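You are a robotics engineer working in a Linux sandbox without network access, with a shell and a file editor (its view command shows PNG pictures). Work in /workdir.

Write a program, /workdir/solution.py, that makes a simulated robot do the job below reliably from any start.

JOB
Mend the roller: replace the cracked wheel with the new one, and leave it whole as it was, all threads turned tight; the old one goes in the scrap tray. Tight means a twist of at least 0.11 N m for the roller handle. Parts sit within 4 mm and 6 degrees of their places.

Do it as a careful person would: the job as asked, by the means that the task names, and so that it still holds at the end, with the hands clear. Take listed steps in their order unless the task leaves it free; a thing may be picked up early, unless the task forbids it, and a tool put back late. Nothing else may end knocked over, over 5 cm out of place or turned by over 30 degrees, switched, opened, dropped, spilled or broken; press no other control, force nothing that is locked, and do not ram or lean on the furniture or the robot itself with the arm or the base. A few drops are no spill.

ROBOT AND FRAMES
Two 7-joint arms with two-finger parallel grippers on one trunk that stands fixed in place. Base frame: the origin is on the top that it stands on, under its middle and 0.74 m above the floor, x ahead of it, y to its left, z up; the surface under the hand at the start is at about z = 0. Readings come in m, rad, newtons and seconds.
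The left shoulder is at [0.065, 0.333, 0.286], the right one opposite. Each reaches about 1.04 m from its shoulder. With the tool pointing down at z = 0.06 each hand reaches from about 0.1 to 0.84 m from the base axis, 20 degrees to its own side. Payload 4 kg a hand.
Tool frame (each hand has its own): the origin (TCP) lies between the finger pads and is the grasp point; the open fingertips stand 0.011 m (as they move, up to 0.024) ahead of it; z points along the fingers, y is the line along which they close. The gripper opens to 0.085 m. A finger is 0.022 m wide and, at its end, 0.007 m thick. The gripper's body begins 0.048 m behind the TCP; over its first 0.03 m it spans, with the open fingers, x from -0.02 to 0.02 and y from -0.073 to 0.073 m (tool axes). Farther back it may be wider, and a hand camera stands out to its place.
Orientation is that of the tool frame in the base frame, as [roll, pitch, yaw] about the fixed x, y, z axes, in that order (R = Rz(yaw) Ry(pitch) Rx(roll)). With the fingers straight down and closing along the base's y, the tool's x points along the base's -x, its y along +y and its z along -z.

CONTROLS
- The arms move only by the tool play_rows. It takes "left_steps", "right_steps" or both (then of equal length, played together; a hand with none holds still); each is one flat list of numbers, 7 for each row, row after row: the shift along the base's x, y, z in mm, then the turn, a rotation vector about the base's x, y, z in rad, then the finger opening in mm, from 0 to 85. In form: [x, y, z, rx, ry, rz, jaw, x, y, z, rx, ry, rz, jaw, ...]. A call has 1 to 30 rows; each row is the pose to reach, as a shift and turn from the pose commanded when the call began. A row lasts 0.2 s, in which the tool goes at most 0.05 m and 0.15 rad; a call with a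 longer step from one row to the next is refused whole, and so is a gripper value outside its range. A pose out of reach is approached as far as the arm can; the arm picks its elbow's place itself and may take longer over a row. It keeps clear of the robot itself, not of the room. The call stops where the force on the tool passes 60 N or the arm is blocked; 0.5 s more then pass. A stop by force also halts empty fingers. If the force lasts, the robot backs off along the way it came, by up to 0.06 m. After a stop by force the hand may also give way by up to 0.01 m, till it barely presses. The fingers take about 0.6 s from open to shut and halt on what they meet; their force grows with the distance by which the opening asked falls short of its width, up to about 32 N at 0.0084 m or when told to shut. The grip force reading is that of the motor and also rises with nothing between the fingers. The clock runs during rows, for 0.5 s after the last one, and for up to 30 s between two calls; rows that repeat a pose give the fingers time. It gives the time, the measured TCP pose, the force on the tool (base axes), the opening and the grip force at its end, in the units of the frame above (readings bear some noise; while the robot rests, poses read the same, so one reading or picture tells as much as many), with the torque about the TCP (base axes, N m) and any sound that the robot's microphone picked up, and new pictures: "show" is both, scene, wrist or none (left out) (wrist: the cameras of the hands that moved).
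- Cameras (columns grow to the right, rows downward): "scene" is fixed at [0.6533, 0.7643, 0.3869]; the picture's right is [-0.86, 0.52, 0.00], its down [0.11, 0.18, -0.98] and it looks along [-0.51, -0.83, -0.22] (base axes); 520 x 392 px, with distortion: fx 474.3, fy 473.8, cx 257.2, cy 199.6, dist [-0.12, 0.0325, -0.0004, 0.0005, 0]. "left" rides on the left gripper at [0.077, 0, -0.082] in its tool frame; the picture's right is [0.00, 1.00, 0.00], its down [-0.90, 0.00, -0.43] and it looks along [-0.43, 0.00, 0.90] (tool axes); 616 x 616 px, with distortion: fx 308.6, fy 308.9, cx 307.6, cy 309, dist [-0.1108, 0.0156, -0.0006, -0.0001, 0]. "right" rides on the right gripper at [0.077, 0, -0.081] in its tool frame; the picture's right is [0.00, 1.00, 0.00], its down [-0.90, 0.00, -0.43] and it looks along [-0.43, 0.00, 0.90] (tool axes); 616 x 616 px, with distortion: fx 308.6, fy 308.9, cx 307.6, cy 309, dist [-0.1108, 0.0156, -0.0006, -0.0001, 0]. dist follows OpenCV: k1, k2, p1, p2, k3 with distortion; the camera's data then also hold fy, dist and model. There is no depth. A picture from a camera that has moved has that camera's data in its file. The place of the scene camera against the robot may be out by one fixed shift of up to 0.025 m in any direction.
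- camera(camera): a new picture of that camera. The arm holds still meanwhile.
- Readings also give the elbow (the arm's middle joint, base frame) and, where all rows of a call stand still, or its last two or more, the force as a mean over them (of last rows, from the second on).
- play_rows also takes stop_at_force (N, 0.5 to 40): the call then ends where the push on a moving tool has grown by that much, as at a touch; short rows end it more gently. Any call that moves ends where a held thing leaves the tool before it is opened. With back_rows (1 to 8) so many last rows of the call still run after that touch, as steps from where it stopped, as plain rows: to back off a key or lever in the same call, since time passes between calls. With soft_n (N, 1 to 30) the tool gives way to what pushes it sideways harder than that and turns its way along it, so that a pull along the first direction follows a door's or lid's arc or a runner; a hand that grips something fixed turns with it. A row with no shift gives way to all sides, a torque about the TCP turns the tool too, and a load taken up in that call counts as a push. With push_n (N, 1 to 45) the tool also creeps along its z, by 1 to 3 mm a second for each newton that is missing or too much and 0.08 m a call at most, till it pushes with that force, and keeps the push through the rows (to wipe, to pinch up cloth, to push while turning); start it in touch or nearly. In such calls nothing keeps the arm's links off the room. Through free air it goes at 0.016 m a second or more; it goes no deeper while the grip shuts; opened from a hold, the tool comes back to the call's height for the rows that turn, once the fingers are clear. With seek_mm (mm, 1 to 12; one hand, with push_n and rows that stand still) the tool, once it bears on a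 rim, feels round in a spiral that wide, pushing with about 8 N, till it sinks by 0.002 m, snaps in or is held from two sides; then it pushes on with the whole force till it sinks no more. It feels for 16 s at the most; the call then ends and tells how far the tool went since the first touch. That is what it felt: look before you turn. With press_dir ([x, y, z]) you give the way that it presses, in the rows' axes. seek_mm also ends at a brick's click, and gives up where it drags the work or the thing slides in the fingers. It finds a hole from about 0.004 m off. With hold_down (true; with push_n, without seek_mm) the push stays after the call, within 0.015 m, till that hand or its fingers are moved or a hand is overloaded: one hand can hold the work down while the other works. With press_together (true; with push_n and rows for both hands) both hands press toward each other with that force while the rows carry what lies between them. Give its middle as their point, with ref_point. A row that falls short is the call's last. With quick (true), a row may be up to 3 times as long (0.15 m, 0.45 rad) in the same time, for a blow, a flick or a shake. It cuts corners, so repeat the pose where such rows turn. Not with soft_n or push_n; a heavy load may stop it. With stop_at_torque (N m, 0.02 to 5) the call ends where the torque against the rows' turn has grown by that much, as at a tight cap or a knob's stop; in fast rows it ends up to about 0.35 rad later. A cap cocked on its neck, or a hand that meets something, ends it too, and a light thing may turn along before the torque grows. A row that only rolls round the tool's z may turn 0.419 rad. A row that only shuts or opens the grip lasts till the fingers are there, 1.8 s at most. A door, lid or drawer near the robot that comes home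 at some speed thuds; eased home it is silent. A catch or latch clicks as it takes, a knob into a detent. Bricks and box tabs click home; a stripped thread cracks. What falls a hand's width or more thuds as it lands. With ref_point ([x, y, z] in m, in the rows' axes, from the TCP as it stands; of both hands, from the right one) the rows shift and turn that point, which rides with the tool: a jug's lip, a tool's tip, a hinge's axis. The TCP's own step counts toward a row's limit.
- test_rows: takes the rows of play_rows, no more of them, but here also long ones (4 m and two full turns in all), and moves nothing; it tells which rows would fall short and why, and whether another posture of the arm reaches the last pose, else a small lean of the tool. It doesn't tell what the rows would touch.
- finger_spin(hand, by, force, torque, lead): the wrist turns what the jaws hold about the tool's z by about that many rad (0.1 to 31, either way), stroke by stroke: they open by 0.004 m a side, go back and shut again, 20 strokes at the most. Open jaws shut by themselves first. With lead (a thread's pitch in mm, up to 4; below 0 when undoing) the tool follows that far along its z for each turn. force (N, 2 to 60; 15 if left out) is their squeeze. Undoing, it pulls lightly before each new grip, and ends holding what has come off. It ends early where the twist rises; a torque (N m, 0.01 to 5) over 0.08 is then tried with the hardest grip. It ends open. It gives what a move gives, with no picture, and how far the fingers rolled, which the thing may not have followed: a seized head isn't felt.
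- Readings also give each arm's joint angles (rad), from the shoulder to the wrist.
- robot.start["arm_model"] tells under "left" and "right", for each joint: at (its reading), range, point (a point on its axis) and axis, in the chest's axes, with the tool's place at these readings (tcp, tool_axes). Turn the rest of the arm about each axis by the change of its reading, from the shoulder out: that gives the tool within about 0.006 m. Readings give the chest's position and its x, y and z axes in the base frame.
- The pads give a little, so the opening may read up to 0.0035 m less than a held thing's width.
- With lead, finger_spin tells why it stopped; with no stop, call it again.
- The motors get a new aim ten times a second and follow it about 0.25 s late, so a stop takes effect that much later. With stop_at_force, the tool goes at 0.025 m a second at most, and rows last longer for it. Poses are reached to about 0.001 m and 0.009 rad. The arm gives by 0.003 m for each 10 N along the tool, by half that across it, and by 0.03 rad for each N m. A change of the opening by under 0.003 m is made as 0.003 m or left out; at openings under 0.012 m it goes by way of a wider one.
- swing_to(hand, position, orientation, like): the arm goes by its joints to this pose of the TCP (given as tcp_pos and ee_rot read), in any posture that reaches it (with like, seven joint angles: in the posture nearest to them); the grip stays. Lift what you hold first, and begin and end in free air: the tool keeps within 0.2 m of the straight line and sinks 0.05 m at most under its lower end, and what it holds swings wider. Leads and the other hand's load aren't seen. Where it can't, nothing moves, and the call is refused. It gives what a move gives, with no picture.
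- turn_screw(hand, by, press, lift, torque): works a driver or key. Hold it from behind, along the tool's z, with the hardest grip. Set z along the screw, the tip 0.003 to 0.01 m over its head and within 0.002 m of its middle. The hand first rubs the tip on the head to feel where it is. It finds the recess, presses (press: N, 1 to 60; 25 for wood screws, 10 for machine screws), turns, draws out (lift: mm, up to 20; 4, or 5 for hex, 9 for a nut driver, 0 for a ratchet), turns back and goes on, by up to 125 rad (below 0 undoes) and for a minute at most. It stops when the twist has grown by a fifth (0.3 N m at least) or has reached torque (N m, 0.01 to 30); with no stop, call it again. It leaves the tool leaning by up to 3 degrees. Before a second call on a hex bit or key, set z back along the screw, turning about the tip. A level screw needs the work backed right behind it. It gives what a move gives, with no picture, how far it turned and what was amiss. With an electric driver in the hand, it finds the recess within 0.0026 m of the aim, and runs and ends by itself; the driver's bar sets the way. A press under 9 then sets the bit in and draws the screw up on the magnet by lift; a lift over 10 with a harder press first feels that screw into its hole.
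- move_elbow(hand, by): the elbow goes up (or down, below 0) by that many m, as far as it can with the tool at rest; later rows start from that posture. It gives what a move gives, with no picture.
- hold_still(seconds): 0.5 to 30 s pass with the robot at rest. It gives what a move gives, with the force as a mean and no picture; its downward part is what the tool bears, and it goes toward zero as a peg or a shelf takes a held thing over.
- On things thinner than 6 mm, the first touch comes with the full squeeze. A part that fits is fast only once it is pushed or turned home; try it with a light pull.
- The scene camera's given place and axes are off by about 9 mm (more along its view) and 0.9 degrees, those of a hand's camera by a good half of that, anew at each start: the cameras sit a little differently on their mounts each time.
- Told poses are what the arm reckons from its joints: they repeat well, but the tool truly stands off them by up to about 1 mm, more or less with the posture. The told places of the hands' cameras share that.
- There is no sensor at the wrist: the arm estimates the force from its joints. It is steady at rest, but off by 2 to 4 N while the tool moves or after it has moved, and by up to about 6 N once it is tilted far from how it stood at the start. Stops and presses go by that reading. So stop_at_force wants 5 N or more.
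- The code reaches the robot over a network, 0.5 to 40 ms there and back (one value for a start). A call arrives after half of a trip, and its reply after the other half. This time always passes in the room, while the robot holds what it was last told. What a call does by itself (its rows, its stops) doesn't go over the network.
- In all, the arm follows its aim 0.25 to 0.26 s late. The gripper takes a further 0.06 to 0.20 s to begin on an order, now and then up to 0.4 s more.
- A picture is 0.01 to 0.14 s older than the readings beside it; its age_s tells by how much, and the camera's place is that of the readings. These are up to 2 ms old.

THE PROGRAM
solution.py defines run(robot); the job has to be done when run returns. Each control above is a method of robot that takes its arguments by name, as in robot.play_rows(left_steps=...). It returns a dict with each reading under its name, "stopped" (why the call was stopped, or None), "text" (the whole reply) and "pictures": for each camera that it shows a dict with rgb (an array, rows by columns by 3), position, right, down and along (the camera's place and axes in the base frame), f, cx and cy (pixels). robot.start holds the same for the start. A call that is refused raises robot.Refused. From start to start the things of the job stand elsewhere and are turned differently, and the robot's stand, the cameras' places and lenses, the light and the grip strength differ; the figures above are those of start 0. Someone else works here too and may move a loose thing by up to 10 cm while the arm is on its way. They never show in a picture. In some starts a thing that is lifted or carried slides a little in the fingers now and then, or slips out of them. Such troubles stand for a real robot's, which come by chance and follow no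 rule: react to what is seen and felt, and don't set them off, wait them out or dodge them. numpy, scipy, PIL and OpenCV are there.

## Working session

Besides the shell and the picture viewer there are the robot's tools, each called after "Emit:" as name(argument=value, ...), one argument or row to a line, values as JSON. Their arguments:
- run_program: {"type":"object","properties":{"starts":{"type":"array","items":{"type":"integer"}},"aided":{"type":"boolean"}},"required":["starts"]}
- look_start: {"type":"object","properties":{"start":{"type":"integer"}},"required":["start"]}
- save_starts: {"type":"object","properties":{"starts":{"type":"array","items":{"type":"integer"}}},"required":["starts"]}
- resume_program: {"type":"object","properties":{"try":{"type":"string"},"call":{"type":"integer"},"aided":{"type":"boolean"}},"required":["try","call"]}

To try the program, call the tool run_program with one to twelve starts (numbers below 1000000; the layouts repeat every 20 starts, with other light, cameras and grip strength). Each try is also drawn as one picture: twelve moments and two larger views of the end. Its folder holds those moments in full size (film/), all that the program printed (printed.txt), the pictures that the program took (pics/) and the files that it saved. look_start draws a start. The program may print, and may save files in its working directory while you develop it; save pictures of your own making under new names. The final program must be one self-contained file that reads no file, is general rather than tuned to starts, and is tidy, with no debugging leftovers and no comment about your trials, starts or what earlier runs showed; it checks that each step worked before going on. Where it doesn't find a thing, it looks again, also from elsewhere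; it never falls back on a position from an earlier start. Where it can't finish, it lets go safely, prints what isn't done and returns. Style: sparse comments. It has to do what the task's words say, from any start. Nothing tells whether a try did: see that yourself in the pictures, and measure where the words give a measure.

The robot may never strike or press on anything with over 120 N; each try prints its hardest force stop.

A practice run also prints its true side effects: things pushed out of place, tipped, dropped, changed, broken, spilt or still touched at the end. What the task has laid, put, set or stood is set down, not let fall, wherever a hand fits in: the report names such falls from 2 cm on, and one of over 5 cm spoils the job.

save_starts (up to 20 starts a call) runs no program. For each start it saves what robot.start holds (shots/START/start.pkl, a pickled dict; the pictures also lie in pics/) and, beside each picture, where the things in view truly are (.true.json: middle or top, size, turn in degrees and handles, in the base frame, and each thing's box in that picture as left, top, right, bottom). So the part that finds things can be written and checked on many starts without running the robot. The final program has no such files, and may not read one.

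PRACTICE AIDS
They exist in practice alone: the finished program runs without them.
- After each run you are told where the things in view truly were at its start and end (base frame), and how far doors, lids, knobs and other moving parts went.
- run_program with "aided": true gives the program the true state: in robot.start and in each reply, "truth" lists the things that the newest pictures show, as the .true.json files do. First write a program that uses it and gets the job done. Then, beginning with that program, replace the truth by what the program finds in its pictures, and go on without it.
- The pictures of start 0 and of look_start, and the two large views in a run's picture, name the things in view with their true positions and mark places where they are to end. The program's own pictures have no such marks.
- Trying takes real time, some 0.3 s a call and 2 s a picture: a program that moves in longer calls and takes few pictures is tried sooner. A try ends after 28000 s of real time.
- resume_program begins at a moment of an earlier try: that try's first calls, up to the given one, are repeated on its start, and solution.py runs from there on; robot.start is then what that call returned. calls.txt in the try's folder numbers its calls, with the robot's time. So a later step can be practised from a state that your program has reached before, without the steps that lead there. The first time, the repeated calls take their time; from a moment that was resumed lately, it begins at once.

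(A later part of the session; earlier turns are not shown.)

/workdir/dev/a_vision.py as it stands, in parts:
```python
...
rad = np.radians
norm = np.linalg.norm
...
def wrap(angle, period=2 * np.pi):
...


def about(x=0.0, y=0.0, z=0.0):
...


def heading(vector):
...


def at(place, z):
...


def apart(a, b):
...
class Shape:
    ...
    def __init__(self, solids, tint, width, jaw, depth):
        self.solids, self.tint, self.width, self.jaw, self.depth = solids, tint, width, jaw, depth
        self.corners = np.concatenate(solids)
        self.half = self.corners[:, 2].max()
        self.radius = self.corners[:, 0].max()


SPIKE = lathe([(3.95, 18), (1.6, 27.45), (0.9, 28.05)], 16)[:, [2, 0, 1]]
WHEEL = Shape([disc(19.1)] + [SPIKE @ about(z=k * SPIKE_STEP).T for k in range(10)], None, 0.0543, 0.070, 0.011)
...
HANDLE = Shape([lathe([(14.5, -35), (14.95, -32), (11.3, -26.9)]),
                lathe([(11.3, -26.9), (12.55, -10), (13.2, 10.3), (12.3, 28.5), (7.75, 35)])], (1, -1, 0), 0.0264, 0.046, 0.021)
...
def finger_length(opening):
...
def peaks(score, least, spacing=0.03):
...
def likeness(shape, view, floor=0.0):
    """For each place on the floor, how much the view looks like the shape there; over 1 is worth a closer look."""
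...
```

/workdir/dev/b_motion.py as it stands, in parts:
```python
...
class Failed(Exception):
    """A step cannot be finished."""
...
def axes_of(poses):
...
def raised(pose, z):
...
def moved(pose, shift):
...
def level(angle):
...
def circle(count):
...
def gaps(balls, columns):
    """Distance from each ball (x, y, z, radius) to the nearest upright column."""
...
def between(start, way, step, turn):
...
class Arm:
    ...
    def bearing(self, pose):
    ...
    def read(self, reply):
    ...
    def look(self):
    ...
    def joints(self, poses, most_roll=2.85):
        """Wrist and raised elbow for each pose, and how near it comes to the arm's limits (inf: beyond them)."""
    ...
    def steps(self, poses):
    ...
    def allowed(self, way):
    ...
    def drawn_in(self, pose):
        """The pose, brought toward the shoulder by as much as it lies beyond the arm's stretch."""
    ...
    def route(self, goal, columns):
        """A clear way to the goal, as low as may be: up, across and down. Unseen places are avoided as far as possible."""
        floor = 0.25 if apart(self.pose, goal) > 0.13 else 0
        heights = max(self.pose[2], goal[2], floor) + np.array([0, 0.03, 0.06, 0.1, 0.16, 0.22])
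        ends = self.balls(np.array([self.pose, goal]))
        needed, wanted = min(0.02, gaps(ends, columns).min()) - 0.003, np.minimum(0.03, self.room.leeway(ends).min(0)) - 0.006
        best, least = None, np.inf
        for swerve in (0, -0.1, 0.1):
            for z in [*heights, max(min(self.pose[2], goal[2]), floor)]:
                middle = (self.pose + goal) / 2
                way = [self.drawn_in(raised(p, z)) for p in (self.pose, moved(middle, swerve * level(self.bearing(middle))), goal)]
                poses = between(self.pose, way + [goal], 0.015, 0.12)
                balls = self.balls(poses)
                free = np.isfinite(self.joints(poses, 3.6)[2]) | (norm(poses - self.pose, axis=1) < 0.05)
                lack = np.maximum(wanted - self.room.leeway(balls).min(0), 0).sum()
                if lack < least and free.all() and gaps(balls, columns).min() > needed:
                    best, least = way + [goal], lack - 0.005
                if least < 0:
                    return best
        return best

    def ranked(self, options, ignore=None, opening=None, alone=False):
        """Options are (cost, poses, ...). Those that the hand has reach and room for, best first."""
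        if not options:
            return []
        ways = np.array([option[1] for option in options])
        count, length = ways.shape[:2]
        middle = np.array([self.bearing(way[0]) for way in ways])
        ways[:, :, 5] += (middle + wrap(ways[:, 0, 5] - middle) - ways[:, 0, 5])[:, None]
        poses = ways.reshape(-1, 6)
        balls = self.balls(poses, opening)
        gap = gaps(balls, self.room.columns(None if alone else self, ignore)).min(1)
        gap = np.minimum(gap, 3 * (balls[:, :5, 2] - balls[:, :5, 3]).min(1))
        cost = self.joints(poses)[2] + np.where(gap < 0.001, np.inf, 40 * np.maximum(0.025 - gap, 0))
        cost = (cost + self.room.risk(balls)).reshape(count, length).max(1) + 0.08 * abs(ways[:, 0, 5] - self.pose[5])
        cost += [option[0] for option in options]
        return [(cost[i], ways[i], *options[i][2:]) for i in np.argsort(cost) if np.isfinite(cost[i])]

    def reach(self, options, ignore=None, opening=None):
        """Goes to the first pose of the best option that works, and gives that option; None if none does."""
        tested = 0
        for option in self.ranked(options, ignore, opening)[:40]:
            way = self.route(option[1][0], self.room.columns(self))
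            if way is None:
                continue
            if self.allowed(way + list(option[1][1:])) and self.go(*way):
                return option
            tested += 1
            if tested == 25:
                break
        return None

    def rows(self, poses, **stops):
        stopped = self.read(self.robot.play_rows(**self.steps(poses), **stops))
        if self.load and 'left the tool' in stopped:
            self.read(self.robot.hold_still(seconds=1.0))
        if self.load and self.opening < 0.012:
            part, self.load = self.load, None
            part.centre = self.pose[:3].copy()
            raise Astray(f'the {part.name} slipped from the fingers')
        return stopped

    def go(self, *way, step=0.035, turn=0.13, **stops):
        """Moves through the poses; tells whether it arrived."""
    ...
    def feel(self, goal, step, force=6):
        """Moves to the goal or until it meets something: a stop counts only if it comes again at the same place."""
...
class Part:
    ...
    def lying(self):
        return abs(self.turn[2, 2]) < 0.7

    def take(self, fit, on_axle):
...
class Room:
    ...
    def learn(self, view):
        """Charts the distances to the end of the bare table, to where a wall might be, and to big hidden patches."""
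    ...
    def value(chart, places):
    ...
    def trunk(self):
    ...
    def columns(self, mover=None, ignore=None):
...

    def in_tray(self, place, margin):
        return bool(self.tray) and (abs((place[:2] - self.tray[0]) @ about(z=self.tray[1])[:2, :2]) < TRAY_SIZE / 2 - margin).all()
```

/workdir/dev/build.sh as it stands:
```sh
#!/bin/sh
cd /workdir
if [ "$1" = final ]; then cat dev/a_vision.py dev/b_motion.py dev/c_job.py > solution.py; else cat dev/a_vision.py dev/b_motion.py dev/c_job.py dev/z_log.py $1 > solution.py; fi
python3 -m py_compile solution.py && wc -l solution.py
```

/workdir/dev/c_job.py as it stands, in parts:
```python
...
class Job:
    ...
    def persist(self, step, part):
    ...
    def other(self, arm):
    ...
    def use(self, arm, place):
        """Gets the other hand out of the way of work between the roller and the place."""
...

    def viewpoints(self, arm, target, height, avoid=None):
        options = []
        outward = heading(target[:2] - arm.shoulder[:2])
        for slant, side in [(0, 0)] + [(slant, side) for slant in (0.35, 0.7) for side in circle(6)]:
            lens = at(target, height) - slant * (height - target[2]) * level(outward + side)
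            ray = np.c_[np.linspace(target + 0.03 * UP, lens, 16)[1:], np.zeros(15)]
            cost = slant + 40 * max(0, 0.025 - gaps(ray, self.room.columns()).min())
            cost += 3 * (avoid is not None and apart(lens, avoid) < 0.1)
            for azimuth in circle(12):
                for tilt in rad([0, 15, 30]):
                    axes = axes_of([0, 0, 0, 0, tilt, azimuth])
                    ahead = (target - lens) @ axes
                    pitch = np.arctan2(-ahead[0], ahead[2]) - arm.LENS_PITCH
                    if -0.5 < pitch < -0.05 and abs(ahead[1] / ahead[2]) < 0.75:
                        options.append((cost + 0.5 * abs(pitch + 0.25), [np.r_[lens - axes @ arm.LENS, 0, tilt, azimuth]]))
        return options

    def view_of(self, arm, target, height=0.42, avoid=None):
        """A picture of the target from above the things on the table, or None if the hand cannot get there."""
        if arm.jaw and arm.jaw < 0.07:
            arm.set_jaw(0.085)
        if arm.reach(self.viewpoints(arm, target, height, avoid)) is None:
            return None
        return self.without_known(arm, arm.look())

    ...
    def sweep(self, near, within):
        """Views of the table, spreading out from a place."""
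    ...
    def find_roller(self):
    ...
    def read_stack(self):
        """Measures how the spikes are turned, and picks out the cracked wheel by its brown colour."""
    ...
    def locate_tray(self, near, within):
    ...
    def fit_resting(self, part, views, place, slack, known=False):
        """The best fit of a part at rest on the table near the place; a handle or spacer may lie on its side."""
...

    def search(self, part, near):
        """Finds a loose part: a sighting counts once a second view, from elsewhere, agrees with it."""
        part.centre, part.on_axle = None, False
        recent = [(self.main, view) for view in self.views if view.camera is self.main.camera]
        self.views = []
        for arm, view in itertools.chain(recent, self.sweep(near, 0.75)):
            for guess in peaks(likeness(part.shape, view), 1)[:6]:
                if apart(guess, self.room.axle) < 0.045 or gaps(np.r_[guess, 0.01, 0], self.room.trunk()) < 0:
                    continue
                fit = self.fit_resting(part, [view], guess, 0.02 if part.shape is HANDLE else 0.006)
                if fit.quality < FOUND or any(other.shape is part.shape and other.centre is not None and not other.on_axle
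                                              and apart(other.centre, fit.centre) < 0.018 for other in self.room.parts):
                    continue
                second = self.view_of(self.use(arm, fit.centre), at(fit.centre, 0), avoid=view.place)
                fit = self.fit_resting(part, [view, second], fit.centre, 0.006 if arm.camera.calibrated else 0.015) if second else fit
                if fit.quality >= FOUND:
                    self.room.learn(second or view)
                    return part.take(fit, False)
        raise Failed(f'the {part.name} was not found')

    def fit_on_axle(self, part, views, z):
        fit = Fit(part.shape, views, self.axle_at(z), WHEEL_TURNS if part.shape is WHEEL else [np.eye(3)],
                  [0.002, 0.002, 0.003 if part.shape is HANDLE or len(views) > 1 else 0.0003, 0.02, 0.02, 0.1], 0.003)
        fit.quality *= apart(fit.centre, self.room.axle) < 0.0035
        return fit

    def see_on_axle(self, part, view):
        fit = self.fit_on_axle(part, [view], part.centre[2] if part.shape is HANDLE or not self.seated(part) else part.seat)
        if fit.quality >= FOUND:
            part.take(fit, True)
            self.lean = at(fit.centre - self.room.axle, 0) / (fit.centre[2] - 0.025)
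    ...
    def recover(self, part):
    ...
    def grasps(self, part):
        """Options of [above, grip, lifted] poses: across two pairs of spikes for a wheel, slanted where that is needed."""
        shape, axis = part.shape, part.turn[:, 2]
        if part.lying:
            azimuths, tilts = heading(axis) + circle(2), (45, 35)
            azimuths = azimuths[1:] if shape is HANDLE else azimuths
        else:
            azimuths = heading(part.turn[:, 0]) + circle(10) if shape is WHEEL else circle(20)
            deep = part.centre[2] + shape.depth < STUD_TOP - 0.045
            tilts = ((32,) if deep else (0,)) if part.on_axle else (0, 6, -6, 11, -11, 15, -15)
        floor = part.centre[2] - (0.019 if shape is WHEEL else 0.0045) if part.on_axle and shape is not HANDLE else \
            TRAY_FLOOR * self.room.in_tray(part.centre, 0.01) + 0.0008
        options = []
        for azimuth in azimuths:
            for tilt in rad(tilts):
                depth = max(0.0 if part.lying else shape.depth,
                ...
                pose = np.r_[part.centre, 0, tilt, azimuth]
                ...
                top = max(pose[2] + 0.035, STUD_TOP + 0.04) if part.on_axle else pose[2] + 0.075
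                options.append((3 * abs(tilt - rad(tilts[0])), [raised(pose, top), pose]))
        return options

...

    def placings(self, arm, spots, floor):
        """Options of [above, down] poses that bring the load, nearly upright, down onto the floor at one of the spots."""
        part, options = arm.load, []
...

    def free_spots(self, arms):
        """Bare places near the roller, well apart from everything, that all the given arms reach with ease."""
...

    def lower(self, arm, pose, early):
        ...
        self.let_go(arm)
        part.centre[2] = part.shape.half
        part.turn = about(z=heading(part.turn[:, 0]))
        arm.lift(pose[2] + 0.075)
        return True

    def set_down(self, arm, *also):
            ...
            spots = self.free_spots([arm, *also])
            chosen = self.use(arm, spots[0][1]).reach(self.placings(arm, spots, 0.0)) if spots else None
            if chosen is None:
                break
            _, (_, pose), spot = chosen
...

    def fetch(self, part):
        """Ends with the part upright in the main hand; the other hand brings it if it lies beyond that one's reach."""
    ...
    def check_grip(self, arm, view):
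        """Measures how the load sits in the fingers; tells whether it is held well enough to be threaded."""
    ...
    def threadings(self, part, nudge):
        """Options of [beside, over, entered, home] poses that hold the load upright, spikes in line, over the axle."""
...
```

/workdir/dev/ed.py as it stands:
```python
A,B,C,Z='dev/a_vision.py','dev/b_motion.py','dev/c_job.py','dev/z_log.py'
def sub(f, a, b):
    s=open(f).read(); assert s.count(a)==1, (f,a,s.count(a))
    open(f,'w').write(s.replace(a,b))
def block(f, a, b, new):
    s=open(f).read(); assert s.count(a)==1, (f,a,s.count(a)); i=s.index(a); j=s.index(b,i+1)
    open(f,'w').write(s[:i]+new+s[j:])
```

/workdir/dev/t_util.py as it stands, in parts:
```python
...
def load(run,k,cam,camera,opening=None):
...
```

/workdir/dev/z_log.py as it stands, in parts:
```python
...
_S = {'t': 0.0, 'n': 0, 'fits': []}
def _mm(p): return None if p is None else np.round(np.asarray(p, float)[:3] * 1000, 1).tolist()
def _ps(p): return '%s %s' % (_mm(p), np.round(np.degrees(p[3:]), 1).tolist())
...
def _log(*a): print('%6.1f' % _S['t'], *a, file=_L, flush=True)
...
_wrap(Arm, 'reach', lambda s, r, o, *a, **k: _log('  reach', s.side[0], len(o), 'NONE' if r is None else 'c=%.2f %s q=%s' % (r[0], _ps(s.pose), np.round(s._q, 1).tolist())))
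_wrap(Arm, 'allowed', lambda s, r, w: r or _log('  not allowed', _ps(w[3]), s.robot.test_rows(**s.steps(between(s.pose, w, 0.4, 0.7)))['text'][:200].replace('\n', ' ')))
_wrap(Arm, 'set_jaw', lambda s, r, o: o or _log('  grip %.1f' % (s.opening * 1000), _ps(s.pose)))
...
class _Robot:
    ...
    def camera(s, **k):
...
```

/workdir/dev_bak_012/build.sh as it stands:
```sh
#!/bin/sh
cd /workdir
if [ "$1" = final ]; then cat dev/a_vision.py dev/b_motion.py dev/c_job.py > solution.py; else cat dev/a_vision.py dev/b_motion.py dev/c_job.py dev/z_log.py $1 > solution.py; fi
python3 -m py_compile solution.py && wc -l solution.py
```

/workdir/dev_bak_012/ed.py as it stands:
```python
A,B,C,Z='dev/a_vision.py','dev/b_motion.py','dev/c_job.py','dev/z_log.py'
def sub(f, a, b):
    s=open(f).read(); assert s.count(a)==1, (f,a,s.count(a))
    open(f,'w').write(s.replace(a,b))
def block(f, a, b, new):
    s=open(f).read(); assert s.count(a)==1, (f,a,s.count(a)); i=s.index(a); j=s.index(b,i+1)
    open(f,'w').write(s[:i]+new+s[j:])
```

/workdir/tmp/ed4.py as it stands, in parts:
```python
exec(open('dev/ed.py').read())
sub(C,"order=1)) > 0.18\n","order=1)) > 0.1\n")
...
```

```bash
cd /workdir; sed -i 's/_ps(w\[3\])/_ps(w[min(3, len(w) - 1)])/' dev/z_log.py; tail -42 runs/014_start55/log.txt | cut -c1-250; for s in 47 49; do echo; tail -8 runs/014_start$s/log.txt | cut -c1-200; done; grep -A22 "DROPPED handle" runs/014_start57/log.txt | cut -c1-200
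```

```text
 556.2   let go [360.0, 247.2, 22.5] [0.4, 31.5, 89.8]
 560.2   reach r 70 c=0.00 [359.6, 253.5, 96.2] [-0.2, -0.1, 90.0] q=[1.1, 1.0, 0.1, 0.9, -0.1, 1.2, 0.5]
 560.9   fit rest new wheel 1 [359.4, 252.1, 5.6] yaw -17.2 tilt 1.4 q=0.80 | T wheel [360.0, 252.0, 6.0] -17 180
 562.6   reach r 70 c=0.00 [359.5, 252.0, 96.3] [0.0, 0.1, 90.9] q=[1.1, 1.0, 0.1, 0.9, -0.1, 1.2, 0.5]
 569.1   grip 53.9 [359.0, 251.7, 21.2] [0.0, 0.1, 90.9]
 570.3 THREAD ['new wheel']
 573.5   reach r 10 c=0.91 [197.1, 250.9, 247.2] [0.5, -1.2, 89.7] q=[1.4, 0.8, 0.0, 0.9, -0.0, 1.5, 0.2]
 574.2   in hand new wheel True [0.3, -0.3, 15.5] axis [0.6, 1.7] yaw 0.2 q=0.80 | T wheel [197.0, 251.0, 232.0] -18 178 [197.0, 250.9, 231.7]
 574.2   fit axle spacer 1 [197.8, 300.4, 125.7] yaw -0.1 tilt 0.3 q=0.89 | T spacer [198.0, 300.0, 126.0] -17 0
 575.8   reach r 10 c=0.94 [197.5, 299.3, 247.4] [-1.8, 0.5, 90.0] q=[1.4, 0.9, 0.1, 0.7, -0.0, 1.6, 0.2]
 584.5   let go [197.7, 299.9, 162.8] [-1.7, 0.9, 90.5]
 587.6   reach r 36 c=0.01 [198.1, 300.8, 260.0] [-0.1, 11.5, 99.7] q=[1.3, 0.7, -0.0, 1.0, -0.1, 1.3, 0.4]
 591.8   reach r 36 c=0.14 [198.0, 300.0, 260.2] [-0.1, 11.5, 20.2] q=[1.6, 0.8, 0.4, 0.8, -0.1, 1.4, -1.0]
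 592.5   fit axle new wheel 2 [197.6, 300.5, 136.8] yaw -17.2 tilt 0.5 q=0.59 | T wheel [198.0, 300.0, 138.0] -17 180
 592.5 MOUNT ['spacer']
 596.4   reach r 140 c=0.07 [360.4, 158.7, 100.2] [-0.1, -0.2, 71.8] q=[1.1, 0.8, 0.1, 1.3, -0.1, 1.0, 0.3]
 597.1   fit rest spacer 1 [360.7, 157.7, 6.1] yaw -0.4 tilt 0.1 q=0.98 | T spacer [361.0, 157.0, 6.0] 7 0
 598.6   reach r 140 c=0.00 [360.6, 157.7, 100.7] [-0.1, -0.1, 71.9] q=[1.1, 0.8, 0.1, 1.3, -0.1, 1.0, 0.3]
 604.6   grip 23.5 [361.1, 157.9, 25.3] [0.1, -0.1, 71.8]
 605.7 THREAD ['spacer']
 606.4   ! r stopped in row 1 (right hand): the held thing left the tool; the commanded pose is now the measured one [] [361.1, 157.5, 73.5] [0.1, -0.1, 71.8] o=0.0 f [-1.0, 1.6, 1.4]
 607.9 RECOVER ['spacer']
 610.4 SEARCH ['spacer', '']
 613.5   reach r 192 c=0.05 [334.2, 111.0, 320.8] [0.1, 14.9, 60.0] q=[1.1, 0.3, 0.1, 1.5, -0.1, 1.1, 0.1]
 614.2   fit rest spacer 1 [787.0, -15.4, 6.0] yaw -0.0 tilt 0.1 q=0.59 | T leaflet [541.0, 118.0, 133.0] 1 0
 618.1   reach r 186 c=0.46 [625.8, -120.1, 320.8] [-0.1, 15.1, 59.7] q=[0.4, 0.6, 0.2, 1.1, -0.3, 1.3, 0.9]
 618.9   fit rest spacer 2 [787.3, -15.6, 6.0] yaw -0.0 tilt 0.1 q=0.29 | T leaflet [541.0, 118.0, 133.0] 1 0
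 618.9   fit rest spacer 1 [686.8, -335.3, 6.0] yaw -0.1 tilt 0.1 q=0.53 | T leaflet [541.0, 118.0, 133.0] 1 0
 621.3   reach r 192 c=0.37 [575.3, -274.6, 338.1] [0.1, -0.0, 60.3] q=[0.3, 0.5, 0.3, 1.1, -0.1, 1.6, 1.0]
 622.0   fit rest spacer 2 [687.1, -335.2, 6.0] yaw 0.1 tilt 0.1 q=0.30 | T spacer [280.0, 30.0, 6.0] 9 0
 622.0   fit rest spacer 1 [647.9, 174.7, 6.0] yaw -0.1 tilt 0.1 q=0.64 | T spacer [362.0, 162.0, 6.0] -2 0
 626.1   reach r 168 c=0.35 [483.2, 178.3, 320.6] [-0.1, 15.1, 59.8] q=[0.9, 0.7, 0.2, 0.9, -0.2, 1.4, 0.3]
 626.9   fit rest spacer 2 [643.5, 174.1, 11.7] yaw -9.7 tilt 89.9 q=0.50 | T leaflet [541.0, 118.0, 133.0] 1 0
 626.9 MOUNT ['spacer']
 632.0   ! r stopped in row 19 (right hand): the force on the tool passed its limit at 70 N (the readings are from after the stop); the commanded pose is now the measured one [] [639.5, 177.1, 261.1] [5.6, 45.8, -12.8] o=36.1 f [-0.3, 2.3, 4.8]
 633.8   ! r stopped in row 7 (right hand): the force on the tool passed its limit at 90 N (the readings are from after the stop); the commanded pose is now the measured one [] [639.6, 179.5, 255.8] [6.6, 36.5, -12.0] o=40.0 f [0.0, 0.8, 3.5]
 633.8   reach r 4 NONE
 639.9   reach r 114 c=0.80 [475.9, -331.2, 420.6] [0.4, -0.0, -137.5] q=[0.8, 0.4, 1.2, 1.2, -0.4, 1.8, -2.0]
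 648.7   ! l stopped in row 11 (left hand): the force on the tool passed its limit at 68 N (the readings are from after the stop); the commanded pose is now the measured one [] [635.6, 171.4, 260.0] [1.5, 47.3, -10.5] o=40.0 f [-0.4, -0.3, -0.5]
 651.2   ! l stopped in row 8 (left hand): the force on the tool passed its limit at 60 N (the readings are from after the stop); the commanded pose is now the measured one [] [636.7, 171.7, 196.1] [-0.5, 34.3, -9.5] o=40.0 f [-0.5, -0.4, 2.3]
 651.2   reach l 4 NONE
 651.2 WITHDRAW []

 528.4   let go [499.8, -52.5, 203.3] [-1.1, 0.4, 36.2]
 531.2   reach r 36 c=0.01 [499.6, -53.1, 260.2] [-0.1, 0.2, 39.9] q=[0.7, 0.5, 0.3, 1.3, -0.2, 1.3, 0.3]
 535.4   reach r 36 c=0.16 [499.4, -53.1, 259.5] [-0.1, -0.2, -40.1] q=[0.9, 0.6, 0.6, 1.3, -0.3, 1.4, -1.0]
 536.1   fit axle wheel 2 [499.5, -52.7, 184.4] yaw 0.8 tilt 0.7 q=0.71 | T wheel [500.0, -52.0, 185.0] 1 0
 536.1 SCREW_ON ['handle']
 536.1   reach r 2 NONE
 536.1 WITHDRAW []
 544.5   reach r 114 c=1.27 [319.9, -379.3, 420.5] [-0.0, -0.1, 127.4] q=[0.6, -0.2, 0.7, 1.6, 0.1, 1.7, 2.2]

 611.9   fit axle handle 2 [195.9, -48.0, 246.6] yaw 0.0 tilt 0.1 q=0.02 | T wheel [198.0, -50.0, 185.0] -14 0
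 611.9 SEARCH ['handle', '']
 615.3   reach l 168 c=2.10 [322.6, 214.0, 337.8] [-0.3, 0.1, -29.9] q=[0.6, -0.1, 0.2, 1.8, 0.0, 1.4, 0.1]
 616.1   fit rest handle 1 [193.6, 80.0, 13.9] yaw -2.2 tilt 87.9 q=0.70 | T roller  [193.0, 79.0, 14.0] 14 92
 618.8   reach l 198 c=0.05 [147.4, 106.7, 320.4] [0.3, 15.1, -29.9] q=[0.8, -0.3, -0.4, 2.1, 0.0, 1.2, -0.7]
 619.5   fit rest handle 2 [194.5, 78.9, 13.9] yaw -2.1 tilt 88.5 q=0.74 | T roller  [193.0, 79.0, 14.0] 14 92
 619.5 SCREW_ON ['handle']
 619.5 WITHDRAW []
 711.3 DROPPED handle [359.3, -34.6, 95.7] [-0.1, -0.1, -0.2]
 712.0 RECOVER ['handle']
 714.2 SEARCH ['handle', '']
 717.2   reach l 186 c=0.07 [305.2, -34.1, 321.4] [-0.2, 15.4, 0.0] q=[1.4, 0.2, 0.3, 1.6, 0.2, 1.2, -1.2]
 718.0   fit rest handle 1 [682.8, -340.3, 14.0] yaw 4.7 tilt 89.9 q=0.32 | T roller  [361.0, -35.0, 35.0] -7 0
 718.0   fit rest handle 1 [361.7, -34.9, 35.0] yaw 0.0 tilt 1.0 q=0.92 | T roller  [361.0, -35.0, 35.0] -7 0
 720.5   reach l 180 c=0.38 [377.2, -149.4, 337.7] [0.4, -0.2, -0.1] q=[1.1, 0.7, 0.2, 0.8, -0.1, 1.7, -0.9]
 721.2   fit rest handle 2 [361.3, -35.2, 35.0] yaw 0.1 tilt 0.9 q=0.84 | T roller  [361.0, -35.0, 35.0] -7 0
 721.2 SCREW_ON ['handle']
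 724.9   reach l 140 c=0.01 [360.9, -35.3, 130.7] [0.1, -0.0, -0.1] q=[1.0, 0.6, 0.2, 1.7, -0.2, 0.9, -0.7]
 725.6   fit rest handle 1 [360.7, -34.3, 34.8] yaw -3.0 tilt 0.2 q=0.95 | T roller  [361.0, -35.0, 35.0] -7 0
 727.0   reach l 140 c=0.01 [361.3, -33.8, 131.1] [-0.0, 0.1, -0.1] q=[1.0, 0.6, 0.2, 1.7, -0.2, 0.9, -0.7]
 732.9   grip 26.0 [360.0, -34.7, 55.0] [-0.2, -0.2, -0.0]
 734.0 THREAD ['handle']
 737.6   reach l 20 c=0.05 [148.8, -36.6, 281.6] [0.2, -0.5, -15.2] q=[1.4, 0.2, 0.1, 1.7, -0.0, 1.2, -1.0]
 738.3   in hand handle True [1.5, -0.7, 18.8] axis [0.0, 0.0] yaw 0.0 q=0.81 | T roller  [149.0, -37.0, 262.0] 14 0 [150.7, -36.4, 262.6]
 738.3   fit axle wheel 1 [198.7, -49.7, 184.8] yaw 17.4 tilt 0.3 q=0.78 | T wheel [198.0, -50.0, 185.0] -18 0
 739.9   reach l 20 c=0.12 [197.6, -50.3, 279.6] [-0.3, 0.2, -18.0] q=[1.3, 0.3, 0.1, 1.7, -0.0, 1.2, -0.9]
 745.2   let go [197.2, -50.7, 253.1] [0.1, 0.2, -18.0]
 747.6   reach l 36 c=0.36 [197.5, -50.0, 299.8] [0.2, -0.0, -19.8] q=[1.3, 0.2, 0.1, 1.6, -0.0, 1.3, -0.8]
 751.7   reach l 36 c=0.46 [198.9, -49.1, 299.4] [0.1, -0.2, -100.2] q=[1.2, 0.2, -0.1, 1.6, 0.0, 1.3, 0.5]
 752.4   fit axle handle 2 [198.7, -49.5, 234.2] yaw -1.1 tilt 0.3 q=0.91 | T roller  [198.0, -50.0, 234.0] 12 0
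 756.6   reach l 20 c=0.27 [199.2, -49.4, 290.5] [-0.4, -0.0, 18.2] q=[1.4, 0.2, 0.2, 1.6, -0.1, 1.3, -1.5]
```

View /workdir/runs/014_start55/film.png

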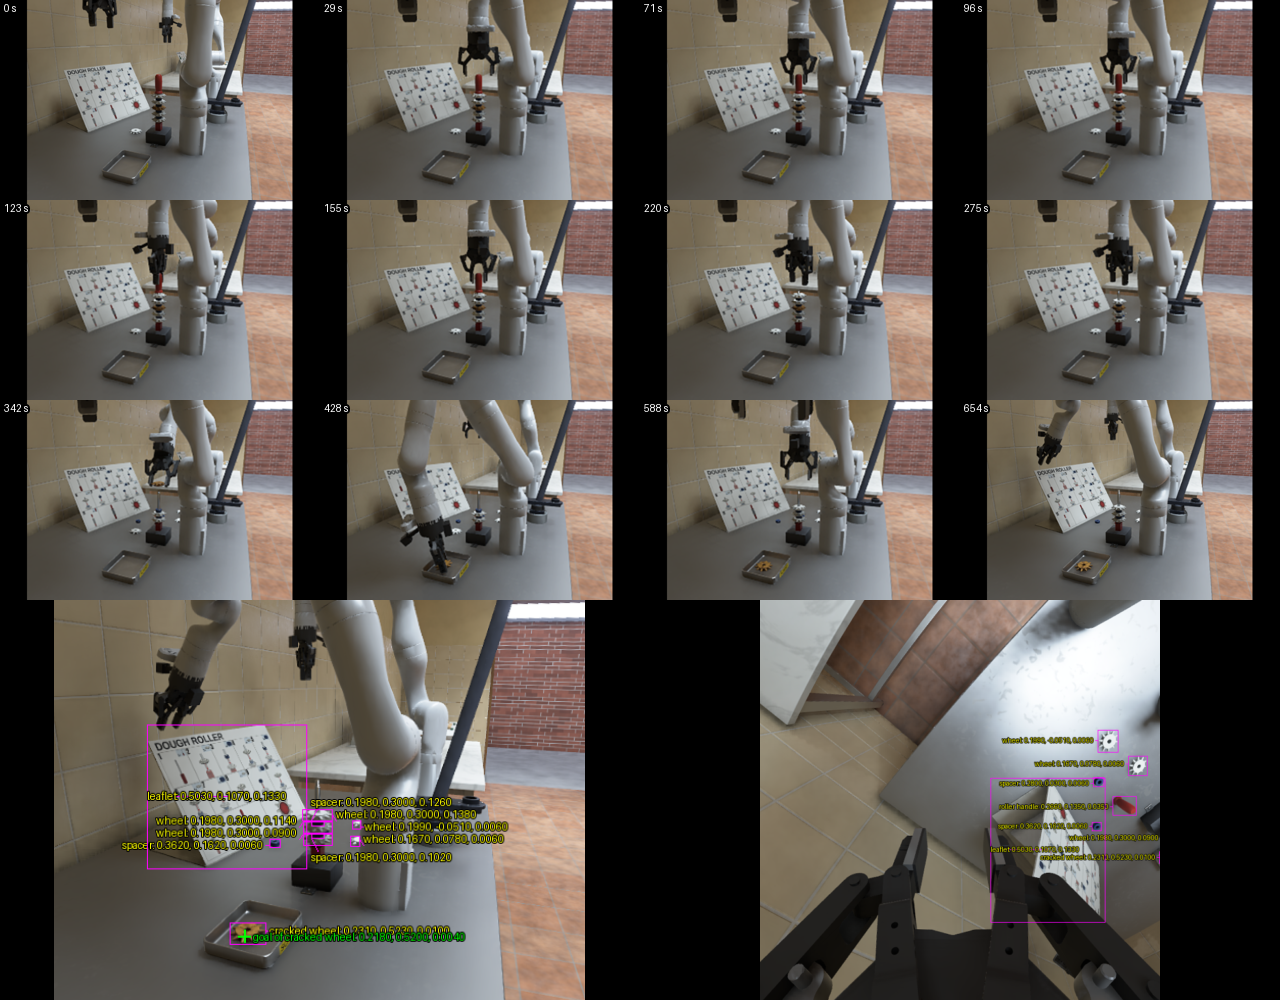

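```bash
cd /workdir; cat > tmp/ed5.py <<'EOF'
exec(open('dev/ed.py').read())
block(B,'''        for swerve in (0, -0.1, 0.1):''','''    def ranked(self''','''        for swerve, lean in ((0, 1), (-0.1, 1), (0.1, 1), (0, 0), (-0.1, 0), (0.1, 0)):
            middle = (self.pose + goal) / 2
            corners = np.array([self.pose, moved(middle, swerve * level(self.bearing(middle))), goal]) * (1, 1, 1, lean, lean, 1)
            for z in [*heights, max(min(self.pose[2], goal[2]), floor)]:
                way = [self.drawn_in(raised(corner, z)) for corner in corners] + [goal]
                poses = between(self.pose, way, 0.015, 0.12)
                balls = self.balls(poses)
                free = np.isfinite(self.joints(poses, 3.6)[2]) | (norm(poses - self.pose, axis=1) < 0.05)
                lack = np.maximum(wanted - self.room.leeway(balls).min(0), 0).sum()
                if lack < least and free.all() and gaps(balls, columns).min() > needed:
                    best, least = way, lack - 0.005
                if least < 0:
                    return best
        return best

    def travel(self, way):
        """Follows the way, slowly and by touch where it leads into places not seen to be free."""
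        poses = between(self.pose, way, 0.034, 0.125)
        leeway = self.room.leeway(self.balls(np.vstack([self.pose, poses])))
        doubtful = (leeway[1:] < np.minimum(leeway[0], 0) - 0.005).any(1)
        for slow, stretch in itertools.groupby(range(len(poses)), doubtful.__getitem__):
            stretch = poses[list(stretch)]
            if not (all(self.feel(pose, 0.005, 12) for pose in stretch) if slow else self.go(*stretch)):
                return False
        return True

''')
block(B,'''        tested = 0
''','''    def rows(self''','''        patience = 24
        for option in self.ranked(options, ignore, opening)[:40]:
            way = self.route(option[1][0], self.room.columns(self))
            if way is None:
                continue
            if not self.allowed(way + list(option[1][1:])):
                patience -= 1
            elif self.travel(way):
                return option
            else:
                patience -= 8
            if patience <= 0:
                break
        return None

''')
sub(B,"return abs(self.turn[2, 2]) < 0.7","return abs(self.turn[2, 2]) < 0.5")
block(C,'''    def search(self, part, near):''','''    def fit_on_axle''','''    def search(self, part, near):
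        part.centre, part.on_axle = None, False
        recent = [(self.main, view) for view in self.views if view.camera is self.main.camera]
        self.views = []
        for arm, view in itertools.chain(recent, self.sweep(near, 0.75)):
            guesses = [guess for guess in peaks(likeness(part.shape, view), 1) if self.room.could_hold(guess)]
            for guess in sorted(guesses, key=lambda guess: apart(guess, near))[:8]:
                fit = self.fit_resting(part, [view], guess, 0.02 if part.shape is HANDLE else 0.006)
                taken = any(other.shape is part.shape and other.centre is not None and not other.on_axle
                            and apart(other.centre, fit.centre) < 0.018 for other in self.room.parts)
                if fit.quality >= part.shape.likely and not taken and self.confirm(arm, part, fit, view):
                    return
        raise Failed(f'the {part.name} was not found')

    def confirm(self, arm, part, fit, view):
        """A sighting counts once a view from elsewhere finds the part at the same place, as it would not for a print."""
        slack, lenses = 0.005 if arm.camera.calibrated else 0.015, [view.place]
        for _ in range(2):
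            view = self.view_of(self.use(arm, fit.centre), at(fit.centre, 0), avoid=lenses)
            if view is None:
                return False
            lenses.append(view.place)
            self.room.learn(view)
            second = self.fit_resting(part, [view], fit.centre, 1.5 * slack)
            if second.quality >= part.shape.likely and norm(second.centre - fit.centre) < slack:
                part.take(second, False)
                return True
        return False

''')
sub(C,"def viewpoints(self, arm, target, height, avoid=None):","def viewpoints(self, arm, target, height, avoid=()):")
sub(C,"cost += 3 * (avoid is not None and apart(lens, avoid) < 0.1)","cost += 3 * any(apart(lens, place) < 0.1 for place in avoid)")
sub(C,"def view_of(self, arm, target, height=0.42, avoid=None):","def view_of(self, arm, target, height=0.42, avoid=()):")
sub(B,'''    def in_tray(self''','''    def could_hold(self, place):
        hidden = self.value(self.to_clutter, place)[0] < -0.07 and not self.in_tray(place, 0)
        return not hidden and apart(place, self.axle) > 0.045 and gaps(np.r_[place, 0.01, 0], self.trunk()) > 0

    def in_tray(self''')
sub(A,'''        self.radius = self.corners[:, 0].max()
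''','''        self.radius = self.corners[:, 0].max()
        self.likely = 0.4 if tint is None else 0.55
''')
sub(C,'''            azimuths, tilts = heading(axis) + circle(2), (45, 35)
            azimuths = azimuths[1:] if shape is HANDLE else azimuths
''','''            azimuths, tilts = heading(axis) + circle(2), (45, 55, 35, 12, 0, -12)
''')
sub(C,'''                options.append((3 * abs(tilt - rad(tilts[0])), [raised(pose, top), pose]))
''','''                headlong = part.lying and shape is HANDLE and azimuth == azimuths[0]
                options.append((3 * abs(tilt - rad(tilts[0])) + 3 * headlong, [raised(pose, top), pose]))
''')
block(C,'''    def placings(self, arm, spots, floor):''','''    def free_spots''','''    def placings(self, arm, spots, floor, lying=False):
        """Options of [above, down] poses that bring the load, nearly upright or else on its side, down at one of the spots."""
        part, options = arm.load, []
        tip = finger_length(part.shape.width)
        points = np.r_[part.offset + part.shape.corners @ part.attitude.T, [(x, 0, tip) for x in (-0.011, 0.011)]]
        axis = part.attitude[:, 2] * (1 if part.shape is HANDLE else np.sign(part.attitude[0, 2] - part.attitude[2, 2]))
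        exact = np.arctan2(axis[0], -axis[2])
        exact = wrap(exact + np.pi / 2, np.pi) if lying else exact
        most = rad(2 if part.shape is HANDLE or lying else 46)
        for tilt in np.r_[exact, rad([0, 12, -12, 24, -24, 32])]:
            for azimuth in circle(12) if abs(tilt - exact) < most and abs(tilt) < rad(60) else []:
                axes = axes_of([0, 0, 0, 0, tilt, azimuth])
                z = floor - (points @ axes.T)[:, 2].min()
                for cost, spot in spots:
                    pose = np.r_[at(at(spot, 0) - axes @ part.offset, z), 0, tilt, azimuth]
                    above = raised(pose, max(0.25, z + 0.21) if abs(tilt) < rad(36) else z + 0.1)
                    options.append((cost + (1 if part.cracked else 4) * abs(tilt - exact), [above, pose], spot))
        return options

    def layings(self, arm, spots):
        """Options that lay the load on its side again, turned so that the main hand can take it at a slant and stand it up."""
        options = []
        for cost, way, spot in self.placings(arm, spots, 0.0, lying=True):
            regrip = np.r_[spot, 0.03, 0, rad(45), heading(-axes_of(way[1]) @ arm.load.attitude[:, 2])]
            options.append((cost, [regrip], way, spot))
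        return [(cost, way, spot) for cost, _, way, spot in self.main.ranked(options, alone=True)]

''')
sub(C,'''        part.centre[2] = part.shape.half
        part.turn = about(z=heading(part.turn[:, 0]))
''','''        if not part.lying:
            part.centre[2], part.turn = part.shape.half, about(z=heading(part.turn[:, 0]))
''')
sub(C,'''            chosen = self.use(arm, spots[0][1]).reach(self.placings(arm, spots, 0.0)) if spots else None
            if chosen is None:
''','''            if not spots:
                break
            self.use(arm, spots[0][1])
            chosen = arm.reach(self.placings(arm, spots, 0.0)) or (arm.load.lying and arm.reach(self.layings(arm, spots)))
            if not chosen:
''')
EOF
python3 tmp/ed5.py; dev/build.sh; tail -5 runs/014_start47/calls.txt; tail -5 runs/014_start49/calls.txt; python3 - <<'EOF'
import cv2,numpy as np
a=cv2.imread('runs/014_start49/fits.png'); b=cv2.imread('runs/014_start47/fits.png')
cv2.imwrite('tmp/m.png',np.vstack([a[-440:],b[:660]]))
EOF
```

```text
1539 solution.py
426 536.2 s camera
427 537.5 s play_rows
428 537.6 s test_rows
429 542.5 s play_rows
430 544.5 s play_rows
508 616.1 s camera
509 616.6 s test_rows
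510 618.8 s play_rows
511 619.5 s play_rows
512 619.5 s camera
```

View /workdir/tmp/m.png

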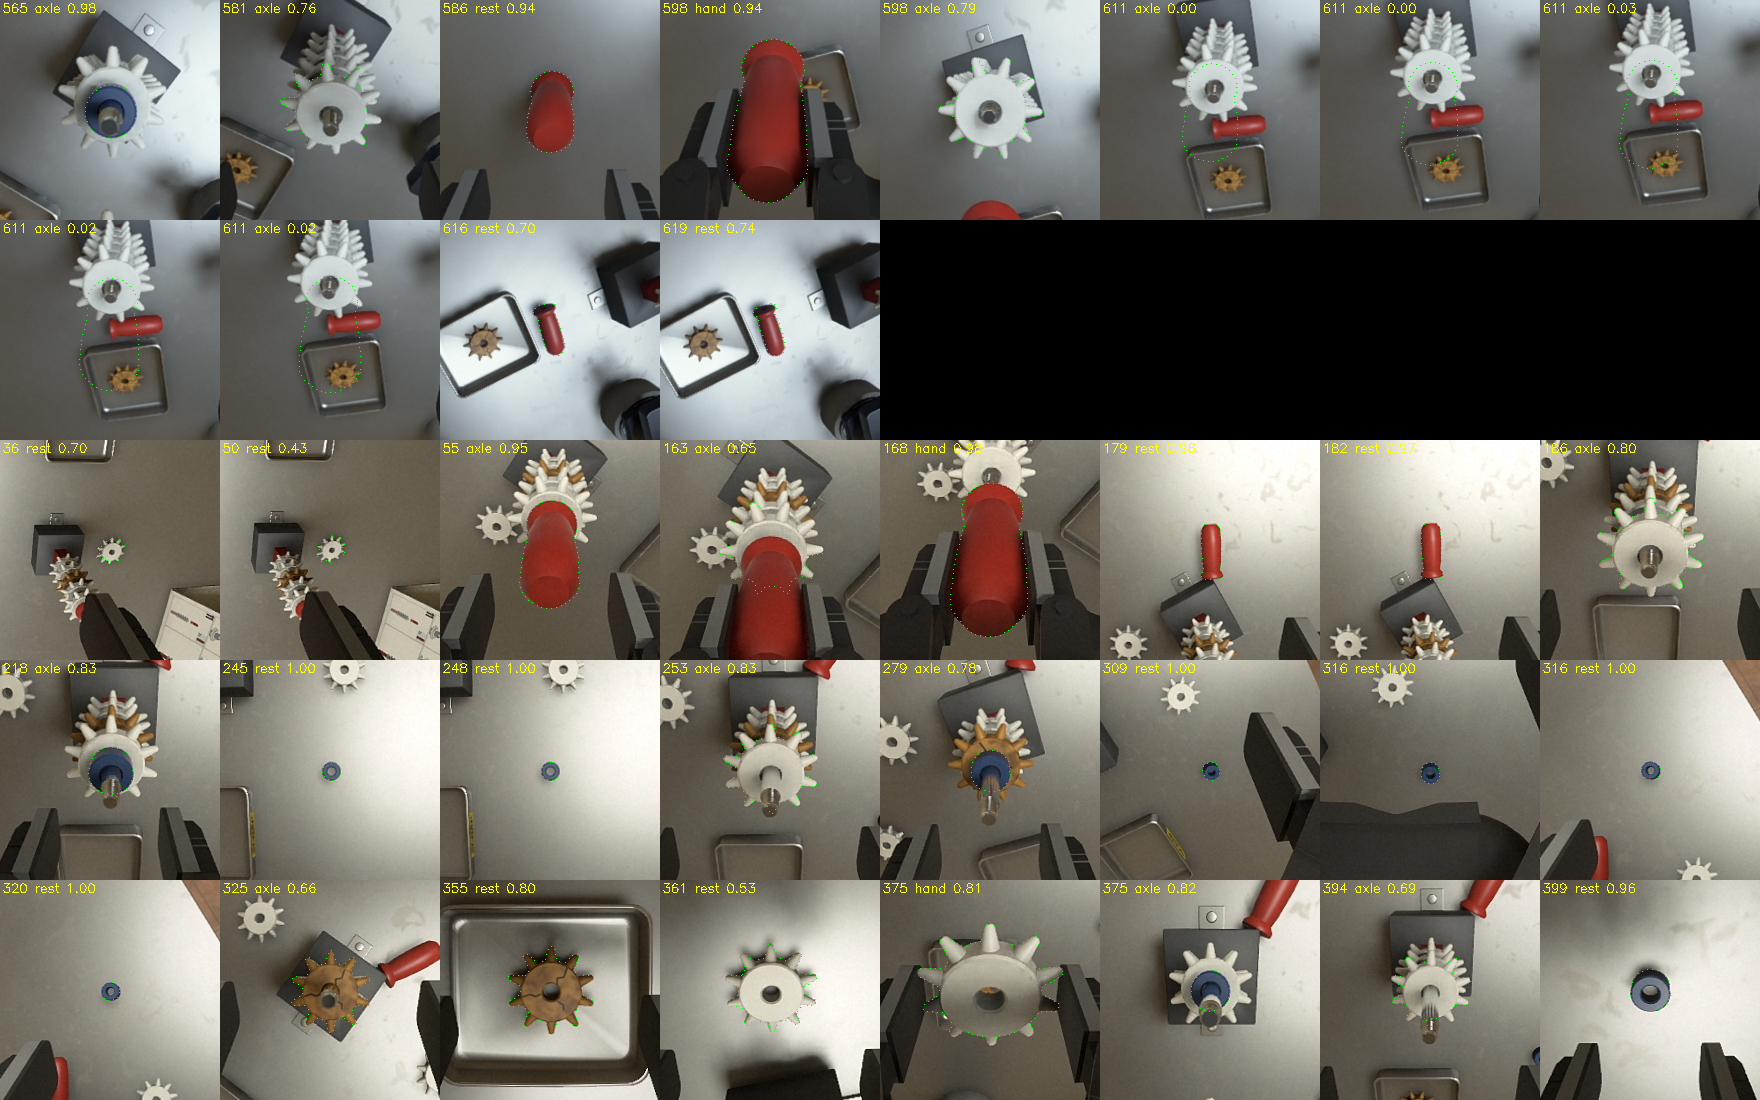

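```bash
cd /workdir; cat > dev/z_stress.py <<'EOF'


# ---- practice only: lets parts fall again and again, to exercise the recovery ----
_rng = np.random.default_rng()
_armed = {'on': False}
_travel = Arm.travel
def _travel2(self, way):
    part = self.load
    if part and _armed['on']:
        _armed['on'] = False
        poses = between(self.pose, way, 0.035, 0.13)
        n = min(int(_rng.integers(0, len(poses))), 22)
        if n: self.rows(poses[:n])
        self.jaw = part.shape.width + 0.008
        self.read(self.robot.play_rows(**self.steps(poses[n:][:2]))); self.jaw = 0.0
        self.read(self.robot.play_rows(**self.steps([self.pose] * 6)))
        _log('DROPPED', part.name, _ps(self.pose))
        self.rows([self.pose])
    return _travel(self, way)
Arm.travel = _travel2
def _mend(self):
    self.find_roller(); cracked = self.read_stack(); self.locate_tray(self.room.axle, 0.4)
    new = Part('new wheel', WHEEL, cracked.seat); self.search(new, self.room.axle); self.room.parts.append(new)
    parts = [self.handle, self.stack[-1], self.stack[-2]]
    for p in parts: self.persist(self.park, p)
    below = self.stack[-3]
    res = []
    for k in range(_N):
        if not parts: break
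        part = parts[int(_rng.integers(len(parts)))] if _rng.random() > 0.15 else parts[0]
        state = {'n': 0, 'lying': False}
        def cycle(part):
            state['n'] += 1
            if state['n'] == 2: state['lying'] = part.lying
            self.fetch(part)
            _armed['on'] = state['n'] == 1
            if _rng.random() < 0.5 or state['n'] > 1:
                self.use(self.main, self.room.axle).reach(self.threadings(part, np.zeros(3)), below)
                if not self.check_grip(self.main, self.main.look()): print('bad grip', part.name, _S['t'])
            else:
                _armed['on'] = False
                self.use(self.main, self.room.axle).reach(self.threadings(part, np.zeros(3)), below)
                _armed['on'] = True
            self.set_down(self.main)
        t0 = _S['t']; _log('CYCLE', k, part.name)
        try:
            for _ in range(7):
                try:
                    cycle(part); break
                except Astray as e:
                    _log('ASTRAY', e); self.recover(part)
            else: raise Failed('too often')
            res.append('%s%s%d/%d' % (part.name[0], 'L' * bool(state['lying']), state['n'], _S['t'] - t0))
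        except Failed as e:
            print('FAIL', k, part.name, e, 'at %d..%d' % (t0, _S['t']), _mm(part.centre)); parts.remove(part); _armed['on'] = False
            if any(a.load for a in self.arms): break
    print(' '.join(res))
_N = 12
Job.mend = _mend
EOF
dev/build.sh dev/z_stress.py
```

```text
1598 solution.py
```

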